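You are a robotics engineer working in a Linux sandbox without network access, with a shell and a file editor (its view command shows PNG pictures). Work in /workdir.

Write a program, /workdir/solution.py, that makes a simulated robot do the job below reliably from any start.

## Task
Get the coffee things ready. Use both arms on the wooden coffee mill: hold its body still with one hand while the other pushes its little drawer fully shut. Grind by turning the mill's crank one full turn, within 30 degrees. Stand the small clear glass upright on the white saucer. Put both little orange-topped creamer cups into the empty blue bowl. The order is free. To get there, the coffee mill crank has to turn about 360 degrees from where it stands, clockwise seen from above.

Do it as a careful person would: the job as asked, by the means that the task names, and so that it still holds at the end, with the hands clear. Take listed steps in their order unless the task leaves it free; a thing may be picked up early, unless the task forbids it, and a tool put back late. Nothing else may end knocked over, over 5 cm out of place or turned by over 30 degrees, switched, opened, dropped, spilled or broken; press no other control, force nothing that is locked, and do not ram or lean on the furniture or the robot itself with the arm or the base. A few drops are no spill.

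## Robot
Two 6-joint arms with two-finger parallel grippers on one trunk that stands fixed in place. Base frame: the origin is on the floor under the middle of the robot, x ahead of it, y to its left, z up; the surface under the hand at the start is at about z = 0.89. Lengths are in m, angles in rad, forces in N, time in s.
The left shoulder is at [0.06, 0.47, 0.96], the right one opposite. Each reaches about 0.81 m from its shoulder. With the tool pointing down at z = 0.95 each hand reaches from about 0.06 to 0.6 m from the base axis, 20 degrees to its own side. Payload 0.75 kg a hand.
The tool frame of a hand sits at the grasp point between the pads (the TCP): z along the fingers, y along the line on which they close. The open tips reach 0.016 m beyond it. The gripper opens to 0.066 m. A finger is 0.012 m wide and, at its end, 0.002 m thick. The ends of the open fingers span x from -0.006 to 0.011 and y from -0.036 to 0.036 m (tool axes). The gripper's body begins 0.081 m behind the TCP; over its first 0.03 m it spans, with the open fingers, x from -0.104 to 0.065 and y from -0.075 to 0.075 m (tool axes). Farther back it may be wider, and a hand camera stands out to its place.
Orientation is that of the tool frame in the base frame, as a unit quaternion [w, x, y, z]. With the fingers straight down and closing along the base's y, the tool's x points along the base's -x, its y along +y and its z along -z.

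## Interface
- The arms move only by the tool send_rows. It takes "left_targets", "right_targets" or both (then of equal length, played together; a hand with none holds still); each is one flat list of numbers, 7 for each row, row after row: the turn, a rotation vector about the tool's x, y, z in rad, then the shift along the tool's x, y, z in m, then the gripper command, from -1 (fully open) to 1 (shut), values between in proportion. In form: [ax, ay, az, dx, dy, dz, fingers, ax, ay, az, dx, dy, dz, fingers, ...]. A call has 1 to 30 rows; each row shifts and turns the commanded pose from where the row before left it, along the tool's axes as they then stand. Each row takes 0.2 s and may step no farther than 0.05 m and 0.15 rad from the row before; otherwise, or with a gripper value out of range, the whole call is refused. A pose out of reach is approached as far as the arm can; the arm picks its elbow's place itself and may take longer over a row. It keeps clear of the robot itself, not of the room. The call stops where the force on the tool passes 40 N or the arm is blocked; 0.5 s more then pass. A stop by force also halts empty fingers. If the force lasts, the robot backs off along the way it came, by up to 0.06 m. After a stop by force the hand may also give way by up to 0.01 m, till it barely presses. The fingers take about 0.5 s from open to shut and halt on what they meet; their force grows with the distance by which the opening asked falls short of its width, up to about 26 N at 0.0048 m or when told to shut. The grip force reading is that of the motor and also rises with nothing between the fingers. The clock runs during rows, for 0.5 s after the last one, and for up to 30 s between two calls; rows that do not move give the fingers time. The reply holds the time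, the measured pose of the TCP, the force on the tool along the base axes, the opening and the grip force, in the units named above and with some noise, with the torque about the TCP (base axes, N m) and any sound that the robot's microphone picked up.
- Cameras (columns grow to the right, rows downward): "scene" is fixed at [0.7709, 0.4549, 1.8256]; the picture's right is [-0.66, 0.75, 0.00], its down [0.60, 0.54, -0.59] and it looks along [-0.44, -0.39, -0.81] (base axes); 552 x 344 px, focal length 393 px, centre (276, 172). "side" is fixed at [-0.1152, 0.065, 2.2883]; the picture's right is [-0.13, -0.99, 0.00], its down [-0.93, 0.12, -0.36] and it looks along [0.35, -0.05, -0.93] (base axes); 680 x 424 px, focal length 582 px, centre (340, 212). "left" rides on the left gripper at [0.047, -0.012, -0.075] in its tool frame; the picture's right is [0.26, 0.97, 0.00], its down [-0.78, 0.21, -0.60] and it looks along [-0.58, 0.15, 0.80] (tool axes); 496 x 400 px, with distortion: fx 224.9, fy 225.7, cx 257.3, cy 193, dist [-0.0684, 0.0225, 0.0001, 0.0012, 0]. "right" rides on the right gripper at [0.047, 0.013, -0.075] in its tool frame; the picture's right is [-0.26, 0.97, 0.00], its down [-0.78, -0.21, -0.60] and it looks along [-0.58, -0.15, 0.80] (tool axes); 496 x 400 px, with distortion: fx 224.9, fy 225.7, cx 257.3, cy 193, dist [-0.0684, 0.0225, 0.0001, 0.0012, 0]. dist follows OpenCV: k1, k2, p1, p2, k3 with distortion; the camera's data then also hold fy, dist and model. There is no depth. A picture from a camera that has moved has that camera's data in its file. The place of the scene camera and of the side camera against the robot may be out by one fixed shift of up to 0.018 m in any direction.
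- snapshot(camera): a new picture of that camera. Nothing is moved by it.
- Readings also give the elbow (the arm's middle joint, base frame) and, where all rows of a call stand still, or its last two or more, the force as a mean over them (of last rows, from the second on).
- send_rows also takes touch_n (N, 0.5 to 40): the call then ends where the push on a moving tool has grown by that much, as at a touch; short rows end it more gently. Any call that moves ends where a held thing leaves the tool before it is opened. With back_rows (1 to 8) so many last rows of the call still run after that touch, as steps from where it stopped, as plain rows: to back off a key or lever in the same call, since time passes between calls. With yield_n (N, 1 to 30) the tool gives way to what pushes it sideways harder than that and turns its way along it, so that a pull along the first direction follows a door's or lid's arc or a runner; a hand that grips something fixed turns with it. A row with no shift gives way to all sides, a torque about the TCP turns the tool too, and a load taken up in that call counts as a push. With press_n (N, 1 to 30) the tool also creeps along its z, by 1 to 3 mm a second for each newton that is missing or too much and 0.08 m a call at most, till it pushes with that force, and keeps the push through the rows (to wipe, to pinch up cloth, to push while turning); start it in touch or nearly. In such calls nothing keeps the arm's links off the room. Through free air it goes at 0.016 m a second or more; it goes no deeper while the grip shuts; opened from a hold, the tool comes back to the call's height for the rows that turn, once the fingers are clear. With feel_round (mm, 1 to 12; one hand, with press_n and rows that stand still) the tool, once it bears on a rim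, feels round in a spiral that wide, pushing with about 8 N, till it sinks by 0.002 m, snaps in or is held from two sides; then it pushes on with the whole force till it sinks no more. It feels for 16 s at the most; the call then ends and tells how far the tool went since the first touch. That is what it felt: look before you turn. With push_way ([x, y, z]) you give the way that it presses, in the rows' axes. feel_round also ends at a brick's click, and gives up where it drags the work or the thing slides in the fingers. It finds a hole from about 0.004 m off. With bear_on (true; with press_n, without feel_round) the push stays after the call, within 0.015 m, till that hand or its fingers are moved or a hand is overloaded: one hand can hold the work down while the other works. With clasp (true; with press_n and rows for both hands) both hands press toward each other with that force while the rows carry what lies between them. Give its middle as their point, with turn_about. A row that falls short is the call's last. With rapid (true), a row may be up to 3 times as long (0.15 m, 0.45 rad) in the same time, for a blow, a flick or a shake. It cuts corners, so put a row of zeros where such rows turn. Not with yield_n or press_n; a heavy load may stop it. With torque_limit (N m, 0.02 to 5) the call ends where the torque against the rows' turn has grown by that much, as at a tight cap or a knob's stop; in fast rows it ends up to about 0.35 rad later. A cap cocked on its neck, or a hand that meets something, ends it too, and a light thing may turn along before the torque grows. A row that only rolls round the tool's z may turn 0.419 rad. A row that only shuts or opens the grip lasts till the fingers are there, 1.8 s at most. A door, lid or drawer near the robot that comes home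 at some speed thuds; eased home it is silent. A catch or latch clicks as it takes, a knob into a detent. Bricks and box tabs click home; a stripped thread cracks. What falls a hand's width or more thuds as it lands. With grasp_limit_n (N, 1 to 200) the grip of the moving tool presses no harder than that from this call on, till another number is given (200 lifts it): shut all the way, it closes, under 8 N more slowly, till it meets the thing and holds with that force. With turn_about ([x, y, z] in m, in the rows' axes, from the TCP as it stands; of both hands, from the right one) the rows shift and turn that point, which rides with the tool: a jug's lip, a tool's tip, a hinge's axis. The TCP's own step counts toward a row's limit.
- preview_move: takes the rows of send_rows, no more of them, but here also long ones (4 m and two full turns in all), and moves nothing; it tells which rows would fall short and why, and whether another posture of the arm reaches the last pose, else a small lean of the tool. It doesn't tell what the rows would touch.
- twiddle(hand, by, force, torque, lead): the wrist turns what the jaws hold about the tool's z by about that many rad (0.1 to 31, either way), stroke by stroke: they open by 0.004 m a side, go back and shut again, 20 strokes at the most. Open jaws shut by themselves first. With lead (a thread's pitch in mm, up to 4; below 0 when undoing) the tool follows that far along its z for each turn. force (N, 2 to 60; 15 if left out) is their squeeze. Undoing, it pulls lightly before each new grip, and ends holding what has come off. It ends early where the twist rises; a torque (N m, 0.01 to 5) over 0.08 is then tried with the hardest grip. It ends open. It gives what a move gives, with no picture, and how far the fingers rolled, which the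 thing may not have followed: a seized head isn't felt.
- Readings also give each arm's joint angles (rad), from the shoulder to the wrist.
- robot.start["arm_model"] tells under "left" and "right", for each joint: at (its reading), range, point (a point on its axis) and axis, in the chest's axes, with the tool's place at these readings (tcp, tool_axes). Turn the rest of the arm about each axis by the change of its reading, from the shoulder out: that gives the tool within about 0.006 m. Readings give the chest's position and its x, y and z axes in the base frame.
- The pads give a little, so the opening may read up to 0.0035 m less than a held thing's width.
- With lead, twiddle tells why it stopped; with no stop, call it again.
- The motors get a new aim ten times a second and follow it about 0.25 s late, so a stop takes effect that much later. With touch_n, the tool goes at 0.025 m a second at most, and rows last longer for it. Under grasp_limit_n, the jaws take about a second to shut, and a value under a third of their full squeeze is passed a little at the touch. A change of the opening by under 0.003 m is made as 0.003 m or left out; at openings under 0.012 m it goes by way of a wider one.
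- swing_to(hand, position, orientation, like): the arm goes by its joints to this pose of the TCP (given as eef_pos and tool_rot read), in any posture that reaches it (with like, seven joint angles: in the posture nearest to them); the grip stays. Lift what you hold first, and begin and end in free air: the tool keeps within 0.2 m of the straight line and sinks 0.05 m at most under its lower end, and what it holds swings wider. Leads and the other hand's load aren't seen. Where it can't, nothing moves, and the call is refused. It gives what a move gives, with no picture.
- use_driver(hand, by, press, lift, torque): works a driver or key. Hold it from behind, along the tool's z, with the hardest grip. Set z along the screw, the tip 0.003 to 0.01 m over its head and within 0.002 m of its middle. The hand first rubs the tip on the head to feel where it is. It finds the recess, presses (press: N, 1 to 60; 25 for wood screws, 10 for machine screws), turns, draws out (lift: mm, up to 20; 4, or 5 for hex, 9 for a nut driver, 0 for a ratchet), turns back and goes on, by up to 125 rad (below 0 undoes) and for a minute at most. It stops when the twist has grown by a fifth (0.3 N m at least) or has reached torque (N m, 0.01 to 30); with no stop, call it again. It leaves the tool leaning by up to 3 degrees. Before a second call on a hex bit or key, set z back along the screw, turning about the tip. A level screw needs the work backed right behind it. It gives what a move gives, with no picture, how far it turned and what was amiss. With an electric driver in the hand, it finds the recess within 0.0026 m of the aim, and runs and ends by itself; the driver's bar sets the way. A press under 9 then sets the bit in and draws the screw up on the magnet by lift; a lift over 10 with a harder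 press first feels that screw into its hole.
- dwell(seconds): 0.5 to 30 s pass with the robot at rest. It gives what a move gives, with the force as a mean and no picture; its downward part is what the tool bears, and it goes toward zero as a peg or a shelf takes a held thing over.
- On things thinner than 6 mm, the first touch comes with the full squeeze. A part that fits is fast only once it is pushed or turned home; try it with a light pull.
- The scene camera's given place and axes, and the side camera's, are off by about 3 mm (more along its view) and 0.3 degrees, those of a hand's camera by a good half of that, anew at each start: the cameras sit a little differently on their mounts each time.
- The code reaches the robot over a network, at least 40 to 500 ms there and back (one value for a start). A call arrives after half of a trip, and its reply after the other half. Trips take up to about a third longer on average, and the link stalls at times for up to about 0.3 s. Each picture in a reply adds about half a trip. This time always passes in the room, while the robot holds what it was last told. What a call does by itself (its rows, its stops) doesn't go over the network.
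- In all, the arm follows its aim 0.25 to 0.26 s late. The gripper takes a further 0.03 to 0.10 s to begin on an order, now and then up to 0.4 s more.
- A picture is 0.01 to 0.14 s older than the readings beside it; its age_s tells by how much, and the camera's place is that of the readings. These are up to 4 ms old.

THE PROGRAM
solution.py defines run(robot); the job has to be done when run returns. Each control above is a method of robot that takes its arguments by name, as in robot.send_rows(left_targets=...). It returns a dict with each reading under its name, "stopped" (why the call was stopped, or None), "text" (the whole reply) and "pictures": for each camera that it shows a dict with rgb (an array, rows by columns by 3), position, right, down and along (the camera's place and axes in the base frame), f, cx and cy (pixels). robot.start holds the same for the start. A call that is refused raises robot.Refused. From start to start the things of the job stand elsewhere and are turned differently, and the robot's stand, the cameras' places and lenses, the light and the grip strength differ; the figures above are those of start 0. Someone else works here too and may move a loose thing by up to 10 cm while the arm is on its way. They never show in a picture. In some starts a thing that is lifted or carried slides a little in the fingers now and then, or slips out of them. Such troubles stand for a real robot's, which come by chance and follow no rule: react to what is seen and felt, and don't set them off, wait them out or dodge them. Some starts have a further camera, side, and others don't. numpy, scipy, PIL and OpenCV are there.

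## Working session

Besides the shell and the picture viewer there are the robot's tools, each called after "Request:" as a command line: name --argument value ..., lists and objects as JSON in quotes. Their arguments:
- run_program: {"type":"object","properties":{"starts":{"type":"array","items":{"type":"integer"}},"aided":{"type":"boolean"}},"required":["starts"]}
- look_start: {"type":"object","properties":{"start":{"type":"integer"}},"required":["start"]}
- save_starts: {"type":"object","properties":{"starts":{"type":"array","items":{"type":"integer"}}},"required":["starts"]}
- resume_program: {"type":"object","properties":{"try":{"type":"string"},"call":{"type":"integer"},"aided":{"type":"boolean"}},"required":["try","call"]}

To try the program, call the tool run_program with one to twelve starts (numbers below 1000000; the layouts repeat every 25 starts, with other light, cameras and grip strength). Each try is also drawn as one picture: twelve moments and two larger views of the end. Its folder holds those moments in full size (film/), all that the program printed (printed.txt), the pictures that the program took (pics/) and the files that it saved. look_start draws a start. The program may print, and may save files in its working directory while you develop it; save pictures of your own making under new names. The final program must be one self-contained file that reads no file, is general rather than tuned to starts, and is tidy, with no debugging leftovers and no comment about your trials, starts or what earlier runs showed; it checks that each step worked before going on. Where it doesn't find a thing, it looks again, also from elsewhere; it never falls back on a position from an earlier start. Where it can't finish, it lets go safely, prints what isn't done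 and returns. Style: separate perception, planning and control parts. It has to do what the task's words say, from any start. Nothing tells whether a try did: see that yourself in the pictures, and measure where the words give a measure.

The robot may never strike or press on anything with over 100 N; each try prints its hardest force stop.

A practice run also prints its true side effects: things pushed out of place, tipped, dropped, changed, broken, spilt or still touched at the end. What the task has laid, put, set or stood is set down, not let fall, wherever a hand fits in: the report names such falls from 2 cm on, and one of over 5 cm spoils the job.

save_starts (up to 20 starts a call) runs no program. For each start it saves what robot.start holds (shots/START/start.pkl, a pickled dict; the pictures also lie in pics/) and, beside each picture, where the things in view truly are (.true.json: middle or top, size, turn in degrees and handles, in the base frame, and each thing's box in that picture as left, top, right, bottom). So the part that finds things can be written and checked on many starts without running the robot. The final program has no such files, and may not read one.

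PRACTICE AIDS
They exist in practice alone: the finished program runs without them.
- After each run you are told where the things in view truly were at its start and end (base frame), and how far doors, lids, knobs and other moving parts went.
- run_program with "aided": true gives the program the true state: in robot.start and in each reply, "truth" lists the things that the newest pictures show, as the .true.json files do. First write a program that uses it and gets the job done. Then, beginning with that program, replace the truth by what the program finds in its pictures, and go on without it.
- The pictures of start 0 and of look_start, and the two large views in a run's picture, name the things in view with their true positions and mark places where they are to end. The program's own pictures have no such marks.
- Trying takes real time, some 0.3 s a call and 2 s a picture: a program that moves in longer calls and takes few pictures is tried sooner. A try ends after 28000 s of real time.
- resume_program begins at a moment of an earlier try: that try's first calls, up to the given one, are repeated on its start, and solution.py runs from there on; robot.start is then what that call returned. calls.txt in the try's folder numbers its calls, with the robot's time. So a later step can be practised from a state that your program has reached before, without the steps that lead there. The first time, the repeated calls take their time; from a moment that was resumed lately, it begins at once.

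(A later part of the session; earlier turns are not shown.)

```bash
cd /workdir; cat src/e_find.py
```

```text
# ======================================================================================
# Perception: finding the things
# ======================================================================================

WORK_XS, WORK_YS = (0.2, 0.86), (-0.6, 0.55)


def square_about(point, half_width, step):
    span = (-half_width, half_width + step / 2)
    return table_grid(span, span, step) - TABLE_Z * UP + point


def wood_blobs(view, count):
    """Feet over which the picture shows dark wood, with none round about."""
    feet = table_grid(WORK_XS, WORK_YS, 0.01)
    inside = lathe(((0.045, 0.01), (0.045, 0.07), (0.02, 0.04)), 8)
    around = lathe(((0.15, 0.04),), 16)
    wood = view.material("wood")[0] * view.clear
    shares = [view.sample(wood, view.project(feet[:, None] + points)).mean(1) for points in (inside, around)]
    return [foot for foot, score in peaks(feet, shares[0] - shares[1], 0.1, count) if score > 0.3]


def match(view, model, place, half_width, step, rises=(0,)):
    """The best shift of a place within a square about it, as (score, place)."""
    feet = np.vstack([square_about(place.foot + rise * UP, half_width, step) for rise in rises])
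    scores = scan(view, model, place, feet)
    return scores.max(), replace(place, foot=feet[scores.argmax()])


def best(scored):
    return max(scored, key=lambda entry: entry[0])


def mill_matches(view):
    """The mill fitted to the picture with its drawer out of each side in turn, as (score, place)."""
    def attempt(blob, yaw):
        return match(view, MILL, Place(blob - 0.025 * heading(yaw), wrap(yaw), 0.055), 0.05, 0.005)

    trials = [attempt(blob, yaw) + (blob,)
              for blob in wood_blobs(view, 2) for yaw in np.arange(0, 2 * np.pi, np.pi / 12)]
    if not trials:
        return []
    _, rough, blob = best(trials)
    yaw = fit(view, MILL, rough, [0.02, 0.02, 0.01, 0.2, 0.02, 0], reach=0.012).place.yaw
    fits = [fit(view, MILL, attempt(blob, yaw + k * np.pi / 2)[1], [0.01, 0.01, 0.005, 0.05, 0.005, 0], reach=0.01)
            for k in range(4)]
    return [(found.support * found.seen, found.place) for found in fits]


def find_mill(views):
    """The place of the mill on which the pictures agree best, its crank unknown, or None."""
    matches = [entry for view in views for entry in mill_matches(view)]
    groups = [[(score, other) for score, other in matches
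               if level_distance(place.foot, other.foot) < 0.05 and abs(wrap(place.yaw - other.yaw)) < 0.3]
              for _, place in matches]
    group = max(groups, key=lambda entries: sum(score ** 4 for score, _ in entries), default=[(0, None)])
    score, place = best(group)
    if score < 0.6:
        return None
    foot = np.average([other.foot for _, other in group], axis=0, weights=[s ** 4 for s, _ in group])
    return replace(place, foot=np.append(foot[:2], TABLE_Z), crank=np.nan)


def find_round(views, kind, count, taken):
    """The likeliest feet of a round thing as (foot, score), best first. `taken` holds
    (point, radius) for the spots where it cannot be."""
    step = 0.005
    feet = table_grid(WORK_XS, WORK_YS, step)
    maps = np.array([scan(view, kind.model, Place(feet[0]), feet) for view in views], np.float32)
    for point, radius in taken:
        maps[:, np.linalg.norm(feet[:, :2] - point[:2], axis=1) < radius] = 0
    # The cameras disagree by a centimetre or two, so each one's scores are spread that far.
    disc = cv2.getStructuringElement(cv2.MORPH_ELLIPSE, (9, 9))
    columns = len(np.arange(*WORK_YS, step))
    spread = np.array([cv2.dilate(scores.reshape(-1, columns), disc).ravel() for scores in maps])
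    found = []
    for foot, score in peaks(feet, (spread.max(0) + spread.mean(0)) / 2, 0.06, count):
        near = np.flatnonzero(np.linalg.norm(feet - foot, axis=1) < 0.03)
        tops = maps[:, near].argmax(1)
        found.append((np.average(feet[near[tops]], axis=0, weights=maps[:, near].max(1) ** 4 + 1e-9), score))
    return found


# ======================================================================================
# Perception: close looks with a hand's camera
# ======================================================================================

SKEW_SPREAD = 0.04


def locate(view, kind, near, half_width, least_seen=0.5):
    """The feet of the things of this kind within a square about a point, the clearest first."""
    feet = square_about(near, half_width, min(0.004, half_width / 10))
    found = []
    for foot, score in peaks(feet, scan(view, kind.model, Place(near), feet), 1.4 * kind.radius, kind.count + 1):
        if score > 0.6 * least_seen:
            fitted = fit(view, kind.model, Place(foot), [0.03, 0.03, 0.006, 0, 0, 0], skew_spread=SKEW_SPREAD)
            likely = np.linalg.norm(fitted.skew) < 3.5 * SKEW_SPREAD
            if likely and fitted.support > kind.support and fitted.seen > least_seen:
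                found.append(fitted.place.foot)
    return found[:kind.count]


def locate_in_bowl(view, bowl):
    """The feet of the cups whose lids show in the bowl."""
    feet = square_about(bowl + 0.012 * UP, 0.05, 0.003)
    feet = feet[np.linalg.norm(feet[:, :2] - bowl[:2], axis=1) < 0.05]
    lid = lathe([(radius, CUP_HEIGHT) for radius in (0.008, 0.017, 0.023)], 10)
    shares = view.sample(view.material("lid on blue")[0], view.project(feet[:, None] + lid)).mean(1)
    return [foot for foot, share in peaks(feet, shares, 0.038, CUP.count) if share > 0.5]


def locate_mill(view, near, half_width, drawers):
    """The mill within a square about a place, with its drawer out by about one of the given
    lengths, or None."""
    _, rough = best(match(view, MILL, Place(near.foot, near.yaw, drawer), half_width, 0.007) for drawer in drawers[::3])
    rises = (0,) if len(drawers) > 1 else np.linspace(-0.015, 0.015, 7)
    _, rough = best(match(view, MILL, replace(rough, yaw=rough.yaw + swing, drawer=drawer), 0.012, 0.004, rises)
                    for swing, drawer in product(np.radians([-16, -8, 0, 8, 16]), drawers))
    found = fit(view, MILL, rough, [0.03, 0.03, 0.008, 0.1, 0.01 if len(drawers) > 1 else 0, 0], skew_spread=SKEW_SPREAD)
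    if found.support < 0.5 or found.seen < 0.25:
        return None
    return replace(found.place, crank=near.crank + found.place.yaw - near.yaw)


def locate_crank(view, mill):
    """The mill with its crank where the picture shows it, or None."""
    score, rough = best(match(view, KNOB, replace(mill, crank=crank), 0.012, 0.003)
                        for crank in np.radians(np.arange(0, 360, 8)))
    found = fit(view, KNOB, rough, [0.015, 0.015, 0.005, 0, 0, 0])
    return with_knob(mill, found.place.knob()) if score > 0.55 and found.support > 0.6 and found.seen > 0.7 else None


def locate_knob(view, mill):
    """The middle of the crank's knob, from close by, or None."""
    score, rough = match(view, KNOB, mill, 0.03, 0.002)
    found = fit(view, KNOB, rough, [0.015, 0.015, 0.008, 0, 0, 0])
    return found.place.knob() if score > 0.25 and found.support > 0.55 else None


def with_knob(mill, knob):
    """The mill with its crank pointing at the knob."""
    return replace(mill, crank=np.arctan2(knob[1] - mill.foot[1], knob[0] - mill.foot[0]))
```

```bash
cd /workdir; cat src/f_plan.py src/g_moves.py
```

```text
# ======================================================================================
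# Planning: poses, reach and room
# ======================================================================================

FULL_OPENING = 0.066
FINGERTIPS = 0.016
ROOM = 0.025  # the gap that plans try to keep between the arm and the things


@dataclass(frozen=True)
class Pose:
    """A pose of the TCP. The fingers close along a level line and point `tilt` away from
    straight down, toward the heading `yaw`."""
    position: np.ndarray
    yaw: float
    tilt: float

    @cached_property
    def axes(self):
        level, down = np.sin(self.tilt), np.cos(self.tilt)
        ahead = heading(self.yaw)
        return np.column_stack([-down * ahead - level * UP, heading(self.yaw + np.pi / 2), level * ahead - down * UP])

    def points(self, local):
        return local @ self.axes.T + self.position

    def shifted(self, shift):
        return replace(self, position=self.position + shift)

    def backed(self, distance):
        return self.shifted(-distance * self.axes[:, 2])

    def steps_to(self, goal, step, angle):
        """Evenly spaced poses from just after this one up to the goal."""
        way, swing, tip = goal.position - self.position, wrap(goal.yaw - self.yaw), goal.tilt - self.tilt
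        count = int(max(np.linalg.norm(way) / step, np.hypot(swing, tip) / angle)) + 1
        return [Pose(self.position + way * share, self.yaw + swing * share, self.tilt + tip * share)
                for share in np.arange(1, count + 1) / count]


def spaced(low, high, spacing):
    return np.linspace(low, high, int((high - low) / spacing) + 2)


def filled(*spans):
    return block(*(spaced(low, high, 0.014) for low, high in spans))


@lru_cache(maxsize=None)
def hand_points(opening, spacing=0.012):
    """Points all over the hand, in the tool's frame: rail, mount, camera and, this far apart, the fingers."""
    parts = [filled((-0.022, 0.022), (-0.075, 0.075), (-0.111, -0.08)),
             filled((-0.104, -0.03), (-0.028, 0.028), (-0.12, -0.078)),
             filled((0.03, 0.065), (-0.024, 0.024), (-0.1, -0.083)),
             filled((0.04, 0.057), (-0.024, 0.024), (-0.075, -0.068))]
    for z in spaced(-0.075, FINGERTIPS, spacing):
        width = np.interp(z, (-0.066, -0.036, FINGERTIPS), (0.019, 0.016, 0.0065))
        across = opening / 2 + spaced(0, np.interp(z, (-0.036, FINGERTIPS), (0.034, 0.002)), spacing)
        parts.append(block((-width, width), (*across, *-across), (z,)))
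    return np.vstack(parts)


@dataclass(frozen=True)
class Solid:
    """An upright obstacle: a rectangle (`half`, turned by `yaw`) grown by a radius that may
    change from its bottom to its top. With no rectangle it is a cylinder or a cone."""
    foot: np.ndarray
    heights: tuple
    radii: tuple = (0.0, 0.0)
    half: tuple = (0.0, 0.0)
    yaw: float = 0.0

    def distances(self, points):
        local = points - self.foot
        cos, sin = np.cos(self.yaw), np.sin(self.yaw)
        x = np.abs(local[:, 0] * cos + local[:, 1] * sin) - self.half[0]
        y = np.abs(local[:, 1] * cos - local[:, 0] * sin) - self.half[1]
        aside = outside_by(x, y) - np.interp(local[:, 2], self.heights, self.radii)
        return outside_by(aside, np.maximum(self.heights[0] - local[:, 2], local[:, 2] - self.heights[1]))


def outside_by(a, b):
    """The signed distance from a corner, given those from its two faces."""
    return np.hypot(np.maximum(a, 0), np.maximum(b, 0)) + np.minimum(np.maximum(a, b), 0)


@dataclass(frozen=True)
class Basin:
    """The bowl as a hollow obstacle. A hand that reaches into it has to make do with less room
    than elsewhere, so its distances count for more."""
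    foot: np.ndarray

    def distances(self, points):
        local = points - self.foot
        radius, height = np.hypot(local[:, 0], local[:, 1]), local[:, 2]
        wall = np.linspace(0.03, BOWL_INSIDE[-1, 0], 24)
        return 2.5 * (np.hypot(radius[:, None] - wall, height[:, None] - bowl_floor(wall)).min(1) - 0.004)


def bowl_floor(radius):
    return np.interp(radius, *BOWL_INSIDE.T)


TABLE = Solid(TABLE_Z * UP, (-0.5, -0.01), half=(3, 3))


def pillar(kind, foot):
    return Solid(foot, (-0.1, kind.height), (kind.radius, kind.radius))


def mill_solids(mill):
    """The mill without its crank."""
    front = DRAWER_FRONT + mill.drawer
    return [Solid(mill.foot, (-0.1, MILL_TOP), half=(0.066, 0.066), yaw=mill.yaw),
            Solid(mill.point(front / 2, 0, 0), (-0.1, 0.066), half=(front / 2, 0.048), yaw=mill.yaw),
            Solid(mill.point(front + 0.01, 0, 0), (0.03, 0.052), (0.011, 0.011), (0.005, 0), mill.yaw),
            Solid(mill.foot, (MILL_TOP, 0.146), (0.028, 0.05)),
            Solid(mill.point(POST_X / 2, 0, 0), (0.168, 0.179), (0.005, 0.005), (-POST_X / 2, 0), mill.yaw)]


def crank_solids(mill):
    """The crank's arm and its knob, or all that they sweep while their heading is unknown."""
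    if np.isnan(mill.crank):
        return [Solid(mill.foot, (0.18, 0.242), (CRANK_RADIUS + 0.013,) * 2)]
    middle = (mill.foot + mill.knob()) / 2
    return [Solid(np.append(middle[:2], mill.foot[2]), (0.18, 0.2), (0.007, 0.007), (CRANK_RADIUS / 2, 0), mill.crank),
            Solid(mill.knob(), (-0.03, 0.014), (0.013, 0.013))]


class Arm:
    """The build of one arm: what it reaches, and what it comes near."""

    def __init__(self, start, side):
        model = start["arm_model"][side]
        shoulder, elbow, wrist = np.array(model["point"])[[1, 3, 5]]
        self.shoulder = shoulder + start["chest position"]
        self.upper, self.fore = np.linalg.norm(elbow - shoulder), np.linalg.norm(wrist - elbow)
        self.hand = np.linalg.norm(model["tcp"] - wrist)
        self.longest = self.upper + self.fore - 0.01

    def bearing(self, point):
        return np.arctan2(point[1] - self.shoulder[1], point[0] - self.shoulder[0])

    def to_wrist(self, pose):
        return pose.position - self.hand * pose.axes[:, 2] - self.shoulder

    def wrist_slack(self, pose):
        """By how much the hand may point higher. It has to point lower than the forearm or well to
        its side, for else the wrist passes through straight and winds up against its ends."""
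        fore = self.forearm(pose)
        aside = heading(np.arctan2(fore[1], fore[0]) + np.pi / 2)
        return pose.axes[:, 2] @ np.cross(aside, fore) + 0.6 * abs(pose.axes[:, 2] @ aside) - 0.18

    def within_reach(self, pose):
        """The pose, steeper if the wrist needs that, and drawn toward the shoulder if it lies too far out."""
        for _ in range(4):
            wrist = self.to_wrist(pose)
            level = np.hypot(wrist[0], wrist[1])
            excess = level - np.sqrt(max(self.longest ** 2 - wrist[2] ** 2, 0.01))
            if excess > 0:
                pose = pose.shifted(-excess / level * wrist * [1, 1, 0])
            slack = self.wrist_slack(pose)
            if slack > -0.01:
                break
            pose = replace(pose, tilt=pose.tilt + 0.6 * slack)
        return pose

    def forearm(self, pose):
        """The way from the elbow, which stands up, to the wrist."""
        wrist = self.to_wrist(pose)
        stretch = np.linalg.norm(wrist)
        droop = np.arccos(np.clip((stretch ** 2 + self.fore ** 2 - self.upper ** 2) / (2 * stretch * self.fore), -1, 1))
        slope = np.arcsin(wrist[2] / stretch) - droop
        return np.cos(slope) * heading(np.arctan2(wrist[1], wrist[0])) + np.sin(slope) * UP

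    def elbow(self, pose):
        """The elbow's place, from the shoulder."""
        return self.to_wrist(pose) - self.fore * self.forearm(pose)

    def stretch(self, pose):
        return np.linalg.norm(self.to_wrist(pose))

    def strain(self, pose):
        """How awkward a pose is: near full stretch, cramped, or with a straight wrist."""
        wrist = self.to_wrist(pose)
        stretch, level = np.linalg.norm(wrist), np.hypot(wrist[0], wrist[1])
        bend = np.arccos(np.clip(self.forearm(pose) @ pose.axes[:, 2], -1, 1))
        slack = self.wrist_slack(pose)
        if stretch > self.longest or stretch < 0.17 or level < 0.07 or bend > 1.9 or slack < 0:
            return np.inf
        return (0.8 * ramp(stretch, self.longest - 0.035, self.longest) ** 2 + 0.5 * ramp(level, 0.16, 0.07) ** 2
                + 0.5 * ramp(stretch, 0.23, 0.17) ** 2 + 0.4 * ramp(slack, 0.15, 0.0) ** 2)

    def gaps(self, pose, local_points, solids):
        """For each solid, how near the hand (with its load) and the forearm come to it."""
        wrist = self.shoulder + self.to_wrist(pose)
        links = np.vstack([wrist + np.outer(np.linspace(0, 0.08, 4), pose.axes[:, 2]),
                           wrist - np.outer(np.linspace(0.03, self.fore, 8), self.forearm(pose))])
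        points = np.vstack([links, pose.points(local_points)])
        girth = np.where(np.arange(len(points)) < len(links), 0.035, 0)
        return np.array([(solid.distances(points) - girth).min() for solid in solids])

    def cost(self, poses, opening, solids, spacing=0.012):
        """The cost of passing through these poses; infinite if one is out of reach or collides."""
        strain = max(self.strain(pose) for pose in poses)
        if np.isinf(strain):
            return strain
        points = hand_points(opening, spacing)
        return strain + crowding(np.min([self.gaps(pose, points, solids) for pose in poses], axis=0))


def crowding(gaps):
    return np.inf if gaps.min() < -0.004 else float((np.maximum(1 - gaps / ROOM, 0) ** 2).sum())


def cheapest(options):
    """The best of some (cost, plan) pairs, or (infinity, None)."""
    cost, plan = min(options, key=lambda option: option[0], default=(np.inf, None))
    return cost, plan if np.isfinite(cost) else None


def cheapest_lazily(options, further_cost):
    """Like `cheapest`, with a further cost that is reckoned only for the plans that can still win."""
    least = np.inf, None
    for cost, plan in sorted(options, key=lambda option: option[0]):
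        if cost < least[0]:
            least = cheapest([least, (cost + further_cost(plan), plan)])
    return least


def plan_route(arm, start, goal, local_points, solids):
    """Poses that lead from the start to the goal clear of the solids: straight if there is room,
    else higher up or round by the side."""
    way = goal.position - start.position
    aside = heading(np.arctan2(way[1], way[0]) + np.pi / 2)
    ends = [arm.gaps(pose, local_points, solids) for pose in (start, goal)]
    wanted = np.minimum(ROOM, np.minimum(*ends) - 0.002)

    def rated(corners):
        corners = [start] + [arm.within_reach(pose) for pose in corners] + [goal]
        legs = list(zip(corners, corners[1:]))
        passed = [arm.within_reach(pose) for a, b in legs for pose in a.steps_to(b, 0.025, 0.2)]
        gaps = np.min([arm.gaps(pose, local_points, solids) for pose in passed], axis=0)
        length = sum(np.linalg.norm(b.position - a.position) for a, b in legs)
        return length + 30 * np.maximum(wanted - gaps, 0).sum(), corners[1:]

    straight = rated([])
    if straight[0] <= np.linalg.norm(way) + 1e-6:
        return straight[1]
    options = [straight]
    for rise in (0.0, 0.04, 0.09, 0.16, 0.25):
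        height = max(start.position[2], goal.position[2]) + rise
        if rise and height > TABLE_Z + 0.42:
            break
        first, last = (pose.shifted((height - pose.position[2]) * UP) for pose in (start, goal))
        middle = Pose((first.position + last.position) / 2, start.yaw + wrap(goal.yaw - start.yaw) / 2,
                      (start.tilt + goal.tilt) / 2)
        options += [rated([first, middle.shifted(detour * aside), last]) for detour in (0, -0.06, 0.06, -0.13, 0.13)]
    return cheapest(options)[1]


def degrees(first, last, step):
    return np.radians(np.arange(first, last + 1, step))


def plan_look(arm, point, distance, solids, sight, slant):
    """A pose whose camera has the point this far off in the clear part of its picture, as
    (cost, pose). It looks toward the heading `sight` and by `slant` away from straight down,
    as far as reach and room allow."""
    inward = np.sign(arm.shoulder[1])
    camera, clear = np.array([0.047, -0.012 * inward, -0.075]), np.array([-0.19, 0.2 * inward, 0.96])

    def rated(yaw, tilt, back):
        axes = Pose(point, yaw, tilt).axes
        ray = axes @ clear
        pose = Pose(point - axes @ camera - (distance + back) * ray, yaw, tilt)
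        swing, lean = wrap(np.arctan2(ray[1], ray[0]) - sight), np.arccos(-ray[2]) - slant
        return swing ** 2 + lean ** 2 + 4 * back, pose

    options = product(arm.bearing(point) + degrees(-90, 90, 10), degrees(-10, 70, 10), (0, 0.04, 0.08))
    return cheapest_lazily([rated(*option) for option in options],
                           lambda pose: arm.cost([pose, pose.shifted(-0.015 * UP)], FULL_OPENING, solids))
# ======================================================================================
# Planning: carrying the cups and the glass
# ======================================================================================

@dataclass(frozen=True)
class Grip:
    """How a thing is taken: the height of the TCP over its foot, the best tilt, how steeply
    the hand comes in, the force, and the openings that show that the thing is held."""
    height: float
    tilt: float
    descent: float
    force: float
    openings: tuple

    @staticmethod
    def above(pose):
        """Where the hand waits, higher than the thing, before it comes in."""
        return pose.shifted(0.07 * UP - 0.05 * heading(pose.yaw))

    def short_of(self, pose, distance):
        way = np.cos(self.descent) * heading(pose.yaw) - np.sin(self.descent) * UP
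        return pose.shifted(-distance * way)


GRIPS = {CUP: Grip(0.034, np.radians(25), np.radians(55), 8, (0.036, 0.054)),
         GLASS: Grip(0.06, np.radians(45), np.radians(20), 15, (0.044, 0.062))}
CUP_RELEASE_OPENING = 0.056


def plan_grip(arm, grip, foot, tilt, solids, bias=0.0):
    """The best pose with this tilt at which to take a thing or set it down, as (cost, pose)."""
    def rated(swing):
        pose = Pose(foot + grip.height * UP, arm.bearing(foot) + swing, tilt)
        passed = [pose, grip.short_of(pose, 0.055), grip.above(pose), pose.shifted(0.04 * UP)]
        return 0.2 * (swing - 2 * bias) ** 2 + arm.cost(passed, FULL_OPENING, solids), pose

    return cheapest(map(rated, degrees(-90, 90, 15)))


def plan_cup_release(arm, bowl, others, tilt, solids):
    """How to put down a cup that was taken with this tilt, as (cost, (entry, release)). The first
    cup goes toward the far side of the bowl. The second comes down beside it and moves in along
    the slope, which makes room."""
    solids = [Basin(bowl)] + solids

    def rated(swing, lean, drop, offsets, bend):
        yaw = arm.bearing(bowl) + swing
        heights = bowl_floor(np.abs(offsets) + CUP_FOOT_RADIUS) + drop + GRIPS[CUP].height
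        middle = bowl - GRIPS[CUP].height * np.sin(lean) * heading(yaw)
        entry, release = (Pose(middle + offset * heading(yaw + bend) + height * UP, yaw, tilt + lean)
                          for offset, height in zip(offsets, heights))
        squeezes = [max(0.05 - level_distance(entry.position, other), 0) for other in others]
        wish = 0.3 * swing ** 2 + 3 * lean ** 2 + 45 * drop + 0.3 * min(bend ** 2, 1) - 20 * offsets[1] + 60 * sum(squeezes)
        return wish + arm.strain(release), (entry, release)

    spots = ([((-0.045, -0.03), bend) for bend in degrees(-180, 160, 20)] if others
             else [((offset, offset), 0) for offset in np.arange(0, 0.021, 0.005)])
    options = product(degrees(-30, 30, 15), degrees(0, 15, 5), (0.004, 0.01, 0.015, 0.02), spots)
    return cheapest_lazily([rated(swing, lean, drop, *spot) for swing, lean, drop, spot in options],
                           lambda poses: arm.cost([*poses, poses[1].shifted(0.02 * UP)], CUP_RELEASE_OPENING, solids, 0.004))


def plan_carry(arm, kind, foot, plan_release, solids, bias=0.0):
    """The pose at which to take a thing so that it can be put where it belongs, as (cost, pose).
    `plan_release` gives (cost, pose) for a tilt."""
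    grip = GRIPS[kind]
    options = []
    for tilt in degrees(15, 60, 7.5):
        cost, pose = plan_grip(arm, grip, foot, tilt, solids, bias)
        if pose:
            options.append((cost + (tilt - grip.tilt) ** 2, pose))
    return cheapest_lazily(options, lambda pose: plan_release(pose.tilt)[0])


# ======================================================================================
# Planning: the mill
# ======================================================================================

HOLD_HEIGHT, HOLD_OPENING = 0.118, 0.036
PUSH_OPENING = 0.054
KNOB_OPENING, KNOB_SHORT = 0.052, 0.055


def plan_hold(arm, mill, solids, bias=0.0):
    """The pose that holds the mill's body by the post of its frame, as (cost, pose)."""
    def rated(swing, tilt):
        pose = Pose(mill.point(POST_X, 0, HOLD_HEIGHT), mill.yaw + swing, tilt)
        passed = [pose, pose.backed(0.03), pose.backed(0.07)]
        return 0.5 * (swing - bias) ** 2 + (tilt - np.radians(50)) ** 2 + arm.cost(passed, HOLD_OPENING, solids), pose

    return cheapest(rated(*option) for option in product(degrees(-60, 60, 7.5), degrees(35, 75, 5)))


def push_pose(mill, drawer, swing, tilt):
    """Fingertips on the front of the drawer, on both sides of its knob."""
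    return Pose(mill.point(DRAWER_FRONT + drawer + 0.004, 0, 0.04), mill.yaw + np.pi + swing, tilt).backed(FINGERTIPS)


def plan_push(arm, mill, solids):
    """The swing and tilt with which to push the drawer, as (cost, (swing, tilt))."""
    def rated(swing, tilt):
        passed = [push_pose(mill, drawer, swing, tilt) for drawer in (-0.01, mill.drawer / 2, mill.drawer + 0.035)]
        return 2 * swing ** 2 + (tilt - np.radians(45)) ** 2 + arm.cost(passed, PUSH_OPENING, solids), (swing, tilt)

    return cheapest(rated(*option) for option in product(degrees(-15, 15, 7.5), degrees(30, 65, 5)))


@dataclass(frozen=True)
class Stroke:
    """A part of the crank's turn: the hand takes the knob with this yaw and tilt, this far over
    its waist, and turns by `swing` while the crank turns clockwise by `sweep`."""
    yaw: float
    tilt: float
    rise: float
    sweep: float
    swing: float

    def at(self, mill, share):
        """The pose and the mill after this share of the stroke."""
        turned = replace(mill, crank=mill.crank - share * self.sweep)
        return Pose(turned.knob() + self.rise * UP, self.yaw - share * self.swing, self.tilt).backed(0.003), turned


def plan_stroke(arm, mill, remaining, solids):
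    """The next stroke of the crank, as (cost, stroke). The knob rolls between the pads by as much
    as the hand doesn't turn with it, so the hand turns along where its reach allows."""
    solids = solids + mill_solids(mill)

    def rated(middle, tilt, rise, sweep, share):
        swing = share * sweep
        yaw = arm.bearing(replace(mill, crank=mill.crank - sweep / 2).knob()) + middle + swing / 2
        wish = 0.3 * middle ** 2 + 0.3 * tilt ** 2 + 30 * rise + 2 * (sweep - swing) ** 2 + 0.5 * remaining / sweep / 3
        return wish, Stroke(yaw, tilt, rise, sweep, swing)

    def cost(stroke):
        moments = [stroke.at(mill, share) for share in (0, 0.5, 1)]
        stretch = max(arm.stretch(pose) for pose, _ in moments)
        return 1.5 * ramp(stretch, arm.longest - 0.035, arm.longest - 0.01) ** 2 + max(
            arm.cost([pose, pose.backed(KNOB_SHORT)], KNOB_OPENING, solids + crank_solids(turned)[:1])
            for pose, turned in moments)

    sweeps = {remaining / np.ceil(remaining / most) for most in np.radians([62, 46, 31])}
    options = product(degrees(-30, 30, 15), degrees(30, 80, 5), (0.002, 0.007), sweeps, (1, 0.6, 0.2))
    return cheapest_lazily([rated(*option) for option in options], cost)
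```

```bash
cd /workdir; cat src/h_control.py src/i_bench.py
```

```text
# ======================================================================================
# Control: one hand
# ======================================================================================

class Setback(Exception):
    """A step went wrong in a way that calls for another look and another try."""


def required(rated_plan, purpose):
    if rated_plan[1] is None:
        raise Setback(f"there is no reach or no room to {purpose}")
    return rated_plan[1]


class Slack:
    """The soft shoulder and elbow stay behind their commands: by their load, and by their
    friction against the way they last turned. This adds as much to each command."""

    def __init__(self, arm, pose):
        self.arm = arm
        self.angles = self._angles(pose)
        self.ways = np.zeros(2)

    def _angles(self, pose):
        """How far the upper arm is raised, and the forearm against it."""
        wrist = self.arm.to_wrist(pose)
        out = heading(np.arctan2(wrist[1], wrist[0]))
        upper, fore = (np.arctan2(link[2], link @ out) for link in (self.arm.elbow(pose), self.arm.forearm(pose)))
        return np.array([upper, fore - upper])

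    def command(self, pose):
        """The position and axes to ask for, so that the hand comes to this pose next."""
        angles = self._angles(pose)
        self.ways = np.clip(self.ways + (angles - self.angles) / 0.002, -1, 1)
        self.angles = angles
        wrist = self.arm.to_wrist(pose)
        out = np.hypot(wrist[0], wrist[1])
        leads = np.radians([3.5 * out - 0.6, 0] + self.ways * [1.5 * out + 0.3, 0.5])
        axis = heading(np.arctan2(wrist[1], wrist[0]) - np.pi / 2)
        lever = pose.position - self.arm.shoulder
        shift = np.cross(axis, leads[0] * lever + leads[1] * (lever - self.arm.elbow(pose)))
        return pose.position + shift, turn(axis * leads.sum()) @ pose.axes


class Hand:
    """Moves one hand and takes its pictures. `aim` is where it is meant to be, `pose` where it is,
    `load` the kind of thing that it carries."""

    def __init__(self, robot, side):
        self.robot, self.side = robot, side
        self.arm = Arm(robot.start, side)
        self.fingers = -1.0
        self.load = None
        self.table = None
        self._read(robot.start)
        self._start_afresh()
        self.slack = Slack(self.arm, self.pose)

    def _read(self, reply):
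        w, *vector = reply[f"{self.side}_tool_rot"]
        self.axes = Rotation.from_quat([*vector, w]).as_matrix()
        yaw = np.arctan2(-self.axes[0, 1], self.axes[1, 1])
        tilt = np.arctan2(self.axes[:, 2] @ heading(yaw), -self.axes[2, 2])
        self.pose = Pose(np.array(reply[f"{self.side}_eef_pos"]), yaw, tilt)
        self.opening = reply[f"{self.side}_gripper_width"]

    def _start_afresh(self):
        self.aim, self._commanded = self.pose, (self.pose.position, self.axes)

    def _send(self, rows, **options):
        reply = self.robot.send_rows(**{f"{self.side}_targets": [float(x) for row in rows for x in row]}, **options)
        self._read(reply)
        fell_short = "out of reach" in reply["text"] and "short by 0.0 m" not in reply["text"]
        if reply["stopped"] or fell_short:
            self._start_afresh()
        if reply["stopped"]:
            raise Setback(f"the {self.side} hand was stopped: {reply['stopped']}")

    def _rows_to(self, position, axes):
        start, start_axes = self._commanded
        self._commanded = position, axes
        rotation = Rotation.from_matrix(start_axes.T @ axes).as_rotvec()
        count = int(max(np.linalg.norm(rotation) / 0.145, np.linalg.norm(position - start) / 0.049)) + 1
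        return [[*rotation / count, *(position - start) @ start_axes @ turn(rotation * row / count) / count, self.fingers]
                for row in range(count)]

    def follow(self, corners, step=0.035):
        """Goes through these poses, by this step in each row of 0.2 s. Near full stretch the
        joints' friction alone can read as a force stop; there the hand sets out again."""
        for repeats_left in range(5, -1, -1):
            path = [self.aim]
            for corner in corners:
                path += path[-1].steps_to(corner, step, min(4 * step, 0.12))
            path = [self.arm.within_reach(pose) for pose in path[1:]]
            try:
                return self._play(path)
            except Setback:
                if self.dropped() or not repeats_left or self.arm.stretch(self.pose) < self.arm.longest - 0.05:
                    raise
            corners = path[np.argmin([np.linalg.norm(pose.position - self.pose.position) for pose in path]):]

    def _play(self, path):
        rows = []
        for pose in path:
            self.aim = pose
            rows += self._rows_to(*self.slack.command(pose))
            if len(rows) > 26 or pose is path[-1]:
                self._send(rows)
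                rows = []

    def make_up_drift(self, goal):
        """In free air a hand rests far from its aim only if the robot has changed its command."""
        drift, twist = self.pose.position - self.aim.position, self.axes @ self.aim.axes.T
        if np.linalg.norm(drift) > 0.013 or Rotation.from_matrix(twist).magnitude() > 0.05:
            self._commanded = self._commanded[0] + drift, twist @ self._commanded[1]
            self.follow([goal])

    def glide(self, goal, step=0.008):
        """Goes on to the goal, making up for the lag that the hand has now."""
        lag = np.clip(self.aim.position - self.pose.position, -0.012, 0.012)
        self.follow([goal.shifted(lag)], step)

    def settle(self, goal, tolerance=0.002):
        for _ in range(3):
            if np.linalg.norm(goal.position - self.pose.position) < tolerance:
                return
            self.glide(goal)

    def approach(self, line, last, first):
        """Moves along a line, which gives the pose for each distance short of its end: lines up
        at the first distance and goes on to the last."""
        self.settle(line(first))
        for distance in np.linspace(first, last, int((first - last) / 0.02) + 2)[1:]:
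            self.glide(line(distance))

    def press(self, way, farthest, step=0.003):
        """Steps along a way until the hand no longer follows. False if it met nothing."""
        progress = [self.pose.position @ way]
        while progress[-1] - progress[0] < farthest and len(progress) * step < farthest + 0.02:
            self.follow([self.aim.shifted(step * way)])
            progress.append(self.pose.position @ way)
            if len(progress) > 2 and progress[-1] - progress[-3] < 0.7 * step:
                return True
        return False

    def shift(self, *shifts):
        """Moves by each shift in turn from where the hand is, so that it stops pressing first."""
        here = replace(self.aim, position=self.pose.position)
        self.follow([here.shifted(total) for total in np.cumsum(shifts, axis=0)], 0.012)

    def open(self, opening=FULL_OPENING):
        fingers = float(np.clip(1 - 2 * opening / FULL_OPENING, -1, 1))
        self.load = None
        if fingers == self.fingers:
            return
        self.fingers = fingers
        try:
            self._send([[0] * 6 + [fingers]])
        except Setback:
            self._send([[0] * 6 + [fingers]])

    def let_go(self, opening):
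        """Opens, and draws back along the fingers."""
        self.open(opening)
        self.shift(0.005 * UP, -0.06 * self.aim.axes[:, 2])

    def shut(self, force):
        self.fingers = 1.0
        self._send([[0] * 6 + [self.fingers]], grasp_limit_n=force)

    def dropped(self):
        """Whether the fingers have closed further than the thing they carried allows."""
        return self.load is not None and self.opening < GRIPS[self.load].openings[0]

    def load_points(self):
        """The corners of the carried thing in the tool's frame."""
        if self.load is None:
            return np.empty((0, 3))
        return self.load.hull(-GRIPS[self.load].height * UP) @ self.aim.axes

    def points(self):
        return np.vstack([hand_points(round(self.opening, 2)), self.load_points()])

    def view(self):
        """A new picture, without the fingers and what can't be seen through between them."""
        picture = self.robot.snapshot(camera=self.side)["pictures"][self.side]
        hidden = finger_parts(self.opening) + [self.load_points()] * (self.load is CUP)
        view = View(picture, self.pose.position, [part @ self.axes.T + self.pose.position for part in hidden], self.table)
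        self.table = view.table
        return view
# ======================================================================================
# The job: what is known of the table, and looking for more
# ======================================================================================

HOLDERS = {CUP: BOWL, GLASS: SAUCER}


class Scene:
    """Where the things were last seen."""

    def __init__(self):
        self.mill = None
        self.feet = {kind: [] for kind in (BOWL, SAUCER, CUP, GLASS)}

    def note(self, kind, foot):
        """Notes a thing, in place of the nearest of its kind if all of them are known."""
        self.forget(kind, foot, 0.03)
        others = sorted(self.feet[kind], key=lambda known: -level_distance(known, foot))
        self.feet[kind] = [foot] + others[:kind.count - 1]

    def complete(self):
        return self.mill is not None and all(len(feet) == kind.count for kind, feet in self.feet.items())

    def loose(self, kind):
        return [foot for foot in self.feet[kind] if not self.in_holder(kind, foot)]

    def forget(self, kind, point, radius):
        self.feet[kind] = [foot for foot in self.feet[kind] if level_distance(foot, point) > radius]

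    def in_holder(self, kind, foot):
        """Whether a cup at this place is in the bowl, or a glass on the saucer."""
        holder = HOLDERS.get(kind)
        return any(level_distance(foot, middle) < holder.radius for middle in self.feet.get(holder, ()))

    def taken(self, kind):
        """The spots of the table where no further thing of this kind can stand, as (point, radius)."""
        return [(self.mill.foot, 0.06 + kind.radius)] + [
            (foot, 0.8 * (other.radius + kind.radius)) for other, feet in self.feet.items() for foot in feet]

    def solids(self, mill=True, without=()):
        """The obstacles, but for the things that stand at these points."""
        solids = [TABLE] + [pillar(kind, foot) for kind, feet in self.feet.items() for foot in feet
                            if all(level_distance(foot, point) > 0.8 * kind.radius for point in without)]
        if mill and self.mill:
            solids += mill_solids(self.mill) + crank_solids(self.mill)
        return solids


class Bench:
    """The two hands and the scene that they work in. `bias` turns looks and grips a little to one
    side, so that a further try doesn't meet the same glare or the same hindrance."""

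    def __init__(self, robot):
        self.robot = robot
        self.hands = [Hand(robot, side) for side in ("left", "right")]
        self.scene = Scene()
        self.last_view = None
        self.bias = 0.0

    def other(self, hand):
        return self.hands[hand is self.hands[0]]

    def nearer(self, point):
        return min(self.hands, key=lambda hand: level_distance(point, hand.arm.shoulder))

    def choose(self, plan):
        """The hand for which `plan(hand)` gives the cheapest (cost, plan), with that plan."""
        cost, choice = cheapest((cost, (hand, made)) for hand in self.hands for cost, made in [plan(hand)])
        if choice is None:
            raise Setback("neither hand has the reach and the room")
        return choice

    def travel(self, hand, goal, step=0.035):
        hand.follow(plan_route(hand.arm, hand.aim, goal, hand.points(), self.scene.solids()), step)
        hand.make_up_drift(goal)

    def park(self, hand):
        home = Pose(hand.arm.shoulder + [0.24, 0, 0.2], 0.0, 0.1)
        if np.linalg.norm(hand.pose.position - home.position) > 0.05:
            self.travel(hand, home)

    def look_at(self, point, distance, hand=None, sight=None, slant=0.6):
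        """A picture of the point from the given hand, or from the one that has the best view."""
        def plan(one):
            toward = one.arm.bearing(point) + self.bias if sight is None else sight
            return plan_look(one.arm, point, distance, self.scene.solids(), toward, slant)

        hand, pose = (hand, required(plan(hand), "look")) if hand else self.choose(plan)
        self.park(self.other(hand))
        self.travel(hand, pose)
        hand.open()
        self.last_view = hand.view()
        return self.last_view

    def surveys(self):
        """Ever more pictures of the whole table: first from the fixed cameras, then also from the
        hands, high up."""
        for hand in self.hands:
            self.park(hand)
        views = [View(self.robot.snapshot(camera=name)["pictures"][name])
                 for name in ("scene", "side") if name in self.robot.start["pictures"]]
        yield views
        for ahead, inward, tilt in ((0.24, 0.17, -0.1), (0.33, 0.3, 0.1)):
            for hand in self.hands:
                across = -np.sign(hand.arm.shoulder[1])
                self.travel(hand, Pose(hand.arm.shoulder + [ahead, across * inward, 0.25], 0.2 * across, tilt))
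                views = views + [hand.view()]
                self.park(hand)
            yield views

    def guesses(self, views, kind, count):
        """The likeliest places of further things of a kind."""
        for view, part in product(views, outline_corners(MILL[0], self.scene.mill)):
            view.hide(part, 1)
        found = find_round(views, kind, count + 3, self.scene.taken(kind))
        return [foot for foot, score in found if score > 0.2 and self.in_reach(foot)][:count]

    def survey(self):
        """Finds the mill and the rough places of the other things, as far as they aren't known."""
        for views in self.surveys():
            self.scene.mill = self.scene.mill or find_mill(views)
            if self.scene.mill:
                for kind, feet in self.scene.feet.items():
                    if len(feet) < kind.count:
                        feet += self.guesses(views, kind, kind.count - len(feet))
                return
        raise Setback("the coffee mill is not to be seen")

    def check(self, kind, point):
        """Looks closely about a point of the table, and notes the things of a kind that stand
        there. Gives the foot of the nearest, or None."""
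        point = np.append(point[:2], TABLE_Z)
        view = self.look_at(point + kind.height / 2 * UP, 0.23, self.nearer(point))
        self.scene.forget(kind, point, 0.03)
        found = [foot for foot in locate(view, kind, point, 0.12) if not self.scene.in_holder(kind, foot)]
        found.sort(key=lambda foot: -level_distance(foot, point))
        for foot in found:
            self.scene.note(kind, foot)
        return found[-1] if found else None

    def places_to_try(self, kind):
        yield from self.scene.loose(kind)
        tried = []
        for views in self.surveys():
            for point in self.guesses(views, kind, 3):
                if all(level_distance(point, other) > 0.05 for other in tried):
                    tried.append(point)
                    yield point

    def find(self, kind):
        """The foot of a thing that stands on the table. Looks where it was last seen, then
        wherever the pictures of the whole table suggest."""
        for point in self.places_to_try(kind):
            foot = self.check(kind, point)
            if foot is not None and level_distance(foot, point) > 0.04:
                foot = self.check(kind, foot)
            if foot is not None:
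                return foot
        raise Setback(f"the {kind.name} is not to be seen")

    def in_reach(self, point):
        arm = self.nearer(point).arm
        return level_distance(point, arm.shoulder) < arm.longest + arm.hand

    def check_mill(self, hand=None):
        """Notes how the mill's body stands. With no hand given, looks across the drawer's way,
        and notes how far that is out as well."""
        mill = self.scene.mill
        middle = mill.point(mill.drawer / 2, 0, 0.06)
        across = min((mill.yaw + 1.75, mill.yaw - 1.75), key=lambda sight: abs(wrap(sight)))
        drawers = [mill.drawer] if hand else np.arange(0, 0.081, 0.01)
        for distance, swing in ((0.3, 0), (0.36, 0.25), (0.36, -0.25)):
            sight = swing + (hand.arm.bearing(middle) if hand else across)
            found = locate_mill(self.look_at(middle, distance, hand, sight=sight, slant=0.75), mill, 0.12, drawers)
            if found:
                self.scene.mill = found
                return found
        raise Setback("the coffee mill is not where it was")

    def check_crank(self, hand):
        mill = self.scene.mill
        hub = mill.foot + KNOB_WAIST * UP
        for swing, slant in ((0, 1.1), (0.5, 1.2), (-0.5, 0.9)):
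            found = locate_crank(self.look_at(hub, 0.27, hand, sight=hand.arm.bearing(hub) + swing, slant=slant), mill)
            if found:
                self.scene.mill = found
                return found
        raise Setback("the crank's knob is not to be seen")
```

```bash
cd /workdir; cat src/j_steps.py; ls runs/ runs/017*
```

```text
# ======================================================================================
# The job: the cups and the glass
# ======================================================================================

class Carry:
    """Takes one thing from the table to its holder."""
    kind = close_up = None

    def __init__(self, bench):
        self.bench, self.scene = bench, bench.scene
        self.grip, self.holder = GRIPS[self.kind], HOLDERS[self.kind]
        self.hand = self.grasp = None

    def run(self):
        foot = self.bench.find(self.kind)
        solids = self.scene.solids(without=[foot])
        self.hand, self.grasp = self.bench.choose(
            lambda hand: plan_carry(hand.arm, self.kind, foot, partial(self.plan_release, hand.arm), solids, self.bench.bias))
        self.bench.park(self.bench.other(self.hand))
        self.hand.open()
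        self.bench.travel(self.hand, self.grip.above(self.grasp))
        self.scene.forget(self.kind, foot, 0.03)
        try:
            self.pick_up()
            self.bring()
            self.set_down()
        except Setback:
            self.give_up()
            raise

    def pick_up(self):
        hand = self.hand
        self.aim_anew()
        hand.follow([self.grip.short_of(self.grasp, 0.05)], 0.012)
        self.aim_anew()
        hand.approach(partial(self.grip.short_of, self.grasp), 0, 0.05)
        hand.shut(self.grip.force)
        if not self.grip.openings[0] < hand.opening < self.grip.openings[1]:
            raise Setback(f"the fingers missed the {self.kind.name}")
        hand.load = self.kind
        hand.shift(0.03 * UP)

    def aim_anew(self):
        seen = locate(self.hand.view(), self.close_up, self.grasp.position - self.grip.height * UP, 0.025)
        if not seen:
            raise Setback(f"the {self.kind.name} is no longer in front of the hand")
        self.grasp = replace(self.grasp, position=seen[0] + self.grip.height * UP)

    def bring(self):
        """Brings the thing to just short of the holder, and sees from there where that is."""
        for _ in range(3):
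            known = self.scene.feet[self.holder][0]
            self.bench.travel(self.hand, self.hover(known), 0.02)
            seen = locate(self.hand.view(), self.holder, known, 0.12, least_seen=0.2)
            if not seen:
                break
            self.scene.note(self.holder, seen[0])
            if level_distance(seen[0], known) < 0.02:
                return
        raise Setback(f"the {self.holder.name} is not where it was")

    def release(self):
        return required(self.plan_release(self.hand.arm, self.grasp.tilt), f"set the {self.kind.name} down")

    def give_up(self):
        """Puts the thing back if it is still held, and gets clear."""
        hand = self.hand
        self.scene.note(self.kind, self.grasp.position - self.grip.height * UP)
        if hand.load and not hand.dropped():
            clear = TABLE_Z + self.holder.height + self.grip.height + 0.03
            hand.shift(max(clear - hand.pose.position[2], 0) * UP)
            self.bench.travel(hand, self.grasp.shifted(0.025 * UP), 0.02)
            hand.glide(self.grasp.shifted(0.008 * UP))
            hand.press(-UP, 0.025)
        hand.open()
        hand.shift(self.grip.short_of(hand.aim, 0.04).position - hand.aim.position, 0.06 * UP)


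class CupCarry(Carry):
    kind, close_up = CUP, CUP_FROM_LOW_DOWN

    def __init__(self, bench, inside):
        super().__init__(bench)
        self.offsets = [foot - self.scene.feet[BOWL][0] for foot in inside]

    def plan_release(self, arm, tilt):
        bowl = self.scene.feet[BOWL][0]
        inside = [bowl + offset for offset in self.offsets]
        return plan_cup_release(arm, bowl, inside, tilt, self.scene.solids(without=[bowl] + inside))

    def hover(self, bowl):
        entry = self.release()[0]
        return replace(entry, position=bowl - 0.045 * heading(entry.yaw) + (BOWL_HEIGHT + 0.018 + self.grip.height) * UP)

    def set_down(self):
        hand = self.hand
        entry, release = self.release()
        hand.follow([entry.shifted((hand.aim.position[2] - entry.position[2]) * UP), entry.shifted(0.02 * UP)], 0.012)
        hand.glide(entry)
        hand.follow([hand.aim.shifted(release.position - entry.position)], 0.008)
        hand.open(CUP_RELEASE_OPENING)
        hand.shift(0.05 * UP, -0.03 * hand.aim.axes[:, 2])


class GlassCarry(Carry):
    kind, close_up = GLASS, GLASS

    def plan_release(self, arm, tilt):
        saucer = self.scene.feet[SAUCER][0]
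        return plan_grip(arm, self.grip, saucer + SAUCER_FLOOR * UP, tilt, self.scene.solids(without=[saucer]))

    def hover(self, saucer):
        release = self.release()
        return release.shifted(0.04 * UP - 0.05 * heading(release.yaw))

    def set_down(self):
        hand, release = self.hand, self.release()
        hand.follow([release.shifted(0.04 * UP), release.shifted(0.022 * UP)], 0.012)
        hand.glide(release.shifted(0.012 * UP))
        if not hand.press(-UP, 0.03):
            raise Setback("the glass met no saucer")
        hand.open()
        self.scene.note(GLASS, release.position - self.grip.height * UP)
        hand.shift(self.grip.short_of(hand.aim, 0.06).position - hand.aim.position, 0.04 * UP)


def cups_in_bowl(bench):
    """Looks into the bowl, and gives the feet of the cups in it."""
    scene = bench.scene
    bowl = bench.find(BOWL)
    inside = locate_in_bowl(bench.last_view, bowl)
    scene.feet[CUP] = (inside + scene.loose(CUP))[:CUP.count]
    return inside


def put_cups_in_bowl(bench):
    for carries_left in range(CUP.count, -1, -1):
        inside = cups_in_bowl(bench)
        if len(inside) == CUP.count:
            return
        if carries_left:
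            CupCarry(bench, inside).run()
    raise Setback("a creamer cup has not stayed in the bowl")


def glass_is_on_saucer(bench):
    saucer = bench.find(SAUCER)
    bench.scene.forget(GLASS, saucer, SAUCER_RADIUS)
    found = locate(bench.last_view, GLASS_ON_SAUCER, saucer + SAUCER_FLOOR * UP, 0.025, least_seen=0.3)
    for foot in found:
        bench.scene.note(GLASS, foot)
    return bool(found)


def stand_glass_on_saucer(bench):
    if not glass_is_on_saucer(bench):
        GlassCarry(bench).run()
        if not glass_is_on_saucer(bench):
            raise Setback("the glass doesn't stand on the saucer")


# ======================================================================================
# The job: the mill
# ======================================================================================

DRAWER_SHUT = 0.003
FULL_TURN, TURN_SLACK = np.radians(354), np.radians(9)


def shut_drawer(bench):
    if bench.check_mill().drawer < DRAWER_SHUT:
        return
    pusher = bench.nearer(bench.scene.mill.point(0.3, 0, 0))
    holder = bench.other(pusher)
    hold = come_to_post(bench, holder)
    try:
        holder.approach(hold.backed, 0, 0.07)
        holder.press(-UP, 0.025)
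        holder.shut(20)
        if not POST_RADIUS < holder.opening < 4 * POST_RADIUS:
            raise Setback("the fingers missed the post of the mill")
        push_drawer(bench, pusher)
    finally:
        holder.let_go(HOLD_OPENING)
    if bench.check_mill().drawer > DRAWER_SHUT:
        raise Setback("the drawer is still open")


def mill_in_front(bench, hand):
    """The mill as this hand sees it from close by."""
    mill = bench.scene.mill
    found = locate_mill(hand.view(), mill, 0.015, [mill.drawer])
    if found is None:
        raise Setback("the coffee mill is no longer in front of the hand")
    return found


def come_to_post(bench, hand):
    """Brings the hand before the post of the mill's frame, and gives the pose that holds it."""
    bench.check_mill(hand)
    hold = required(plan_hold(hand.arm, bench.check_crank(hand), bench.scene.solids(), bench.bias), "hold the mill")
    hand.open(HOLD_OPENING)
    bench.travel(hand, hold.backed(0.07))
    return replace(hold, position=mill_in_front(bench, hand).point(POST_X, 0, HOLD_HEIGHT))


def push_drawer(bench, hand):
    scene = bench.scene
    way = required(plan_push(hand.arm, scene.mill, scene.solids(mill=False) + crank_solids(scene.mill)), "push the drawer")
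    before = scene.mill.drawer + 0.045
    hand.open(PUSH_OPENING)
    bench.travel(hand, push_pose(scene.mill, before, *way))
    mill = mill_in_front(bench, hand)
    try:
        hand.approach(lambda out: push_pose(mill, out, *way), 0.006, before)
        hand.press(-heading(mill.yaw), 0.02)
        scene.mill = replace(scene.mill, drawer=0.0)
    finally:
        hand.shift(0.05 * heading(mill.yaw))


class Grinding:
    """Turns the crank stroke by stroke, and keeps count of how far it has gone."""

    def __init__(self):
        self.first = None  # the crank's first angle against the mill's body
        self.turned = 0.0

    @property
    def remaining(self):
        return FULL_TURN - self.turned

    def count(self, bench, mill):
        angle = mill.crank - mill.yaw
        self.first = angle if self.first is None else self.first
        self.turned += wrap(self.first - angle - self.turned)
        bench.scene.mill = mill

    def __call__(self, bench):
        hand = bench.nearer(bench.scene.mill.foot)
        for slack in (TURN_SLACK, 2 * TURN_SLACK, 2 * TURN_SLACK):
            bench.check_mill(hand)
            self.count(bench, bench.check_crank(hand))
            if self.remaining < slack:
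                return
            hand = self.go_round(bench, hand)
        raise Setback("the crank doesn't come round")

    def go_round(self, bench, last):
        """Makes strokes till the turn is full, and gives the hand that made the last one."""
        def plan(hand):
            cost, stroke = plan_stroke(hand.arm, bench.scene.mill, self.remaining, bench.scene.solids(mill=False))
            return cost + 0.4 * (hand is not last), stroke

        for _ in range(12):
            if self.remaining < TURN_SLACK:
                break
            hand, stroke = bench.choose(plan)
            if hand is not last:
                bench.check_mill(hand)
            self.make_stroke(bench, hand, stroke)
            last = hand
        return last

    def see_knob(self, bench, hand):
        """Counts up to where the knob is now. Gives the mill, shifted to carry it just there."""
        scene = bench.scene
        knob = locate_knob(hand.view(), scene.mill)
        if knob is None:
            raise Setback("the crank's knob is not in front of the hand")
        self.count(bench, with_knob(scene.mill, knob))
        return replace(scene.mill, foot=scene.mill.foot + knob - scene.mill.knob())

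    def make_stroke(self, bench, hand, stroke):
        hand.open(KNOB_OPENING)
        bench.travel(hand, stroke.at(bench.scene.mill, 0)[0].backed(KNOB_SHORT))
        mill = self.see_knob(bench, hand)
        if self.remaining < TURN_SLACK:
            return
        stroke = replace(stroke, sweep=min(stroke.sweep, self.remaining))
        try:
            hand.approach(stroke.at(mill, 0)[0].backed, 0, KNOB_SHORT)
            hand.shut(12)
            if not 0.016 < hand.opening < 0.032:
                raise Setback("the fingers missed the crank's knob")
            lag = hand.aim.position - hand.pose.position
            hand.follow([stroke.at(mill, share)[0].shifted(lag) for share in np.linspace(0, 1, 9)[1:]], 0.012)
            self.count(bench, replace(bench.scene.mill, crank=with_knob(mill, hand.pose.position).crank))
        finally:
            hand.let_go(KNOB_OPENING)
        self.see_knob(bench, hand)


# ======================================================================================
# The job as a whole
# ======================================================================================

def attempt(bench, step):
    """Does a step, looking over the table anew after each setback. True if it is done."""
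    for bench.bias in (0.0, 0.35, -0.35, 0.15):
        try:
            if not bench.scene.complete():
                bench.survey()
            step(bench)
            return True
        except Setback as setback:
            print("Setback:", setback)
    return False


def run(robot):
    bench = Bench(robot)
    steps = {"the creamer cups are not in the bowl": put_cups_in_bowl,
             "the glass is not to be seen": lambda bench: bench.find(GLASS),
             "the mill's drawer is not shut": shut_drawer,
             "the crank has not gone round": Grinding(),
             "the glass is not on the saucer": stand_glass_on_saucer}
    for complaint, step in steps.items():
        if not attempt(bench, step):
            print("Not done:", complaint)
    for hand in bench.hands:
        bench.park(hand)
runs/:
003_start0
004_start0
005_start0
006_start4
007_start4
009_start3
009_start4
010_start1
010_start8
011_start12
011_start20
011_start8
012_start20
012_start8
013_start0
014_start0
015_start0
015_start3
016_start0
016_start3
016_start6
016_start9
017_start11
017_start23
017_start3
017_start7

runs/017_start11:
calls.txt
film
film.png
log.pkl
moves.pkl
pics
printed.txt
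solution.py
trace.txt

runs/017_start23:
calls.txt
film
film.png
log.pkl
moves.pkl
pics
printed.txt
solution.py
trace.txt

runs/017_start3:
calls.txt
film
film.png
log.pkl
moves.pkl
pics
printed.txt
solution.py
trace.txt

runs/017_start7:
calls.txt
film
film.png
log.pkl
moves.pkl
pics
printed.txt
solution.py
trace.txt
```

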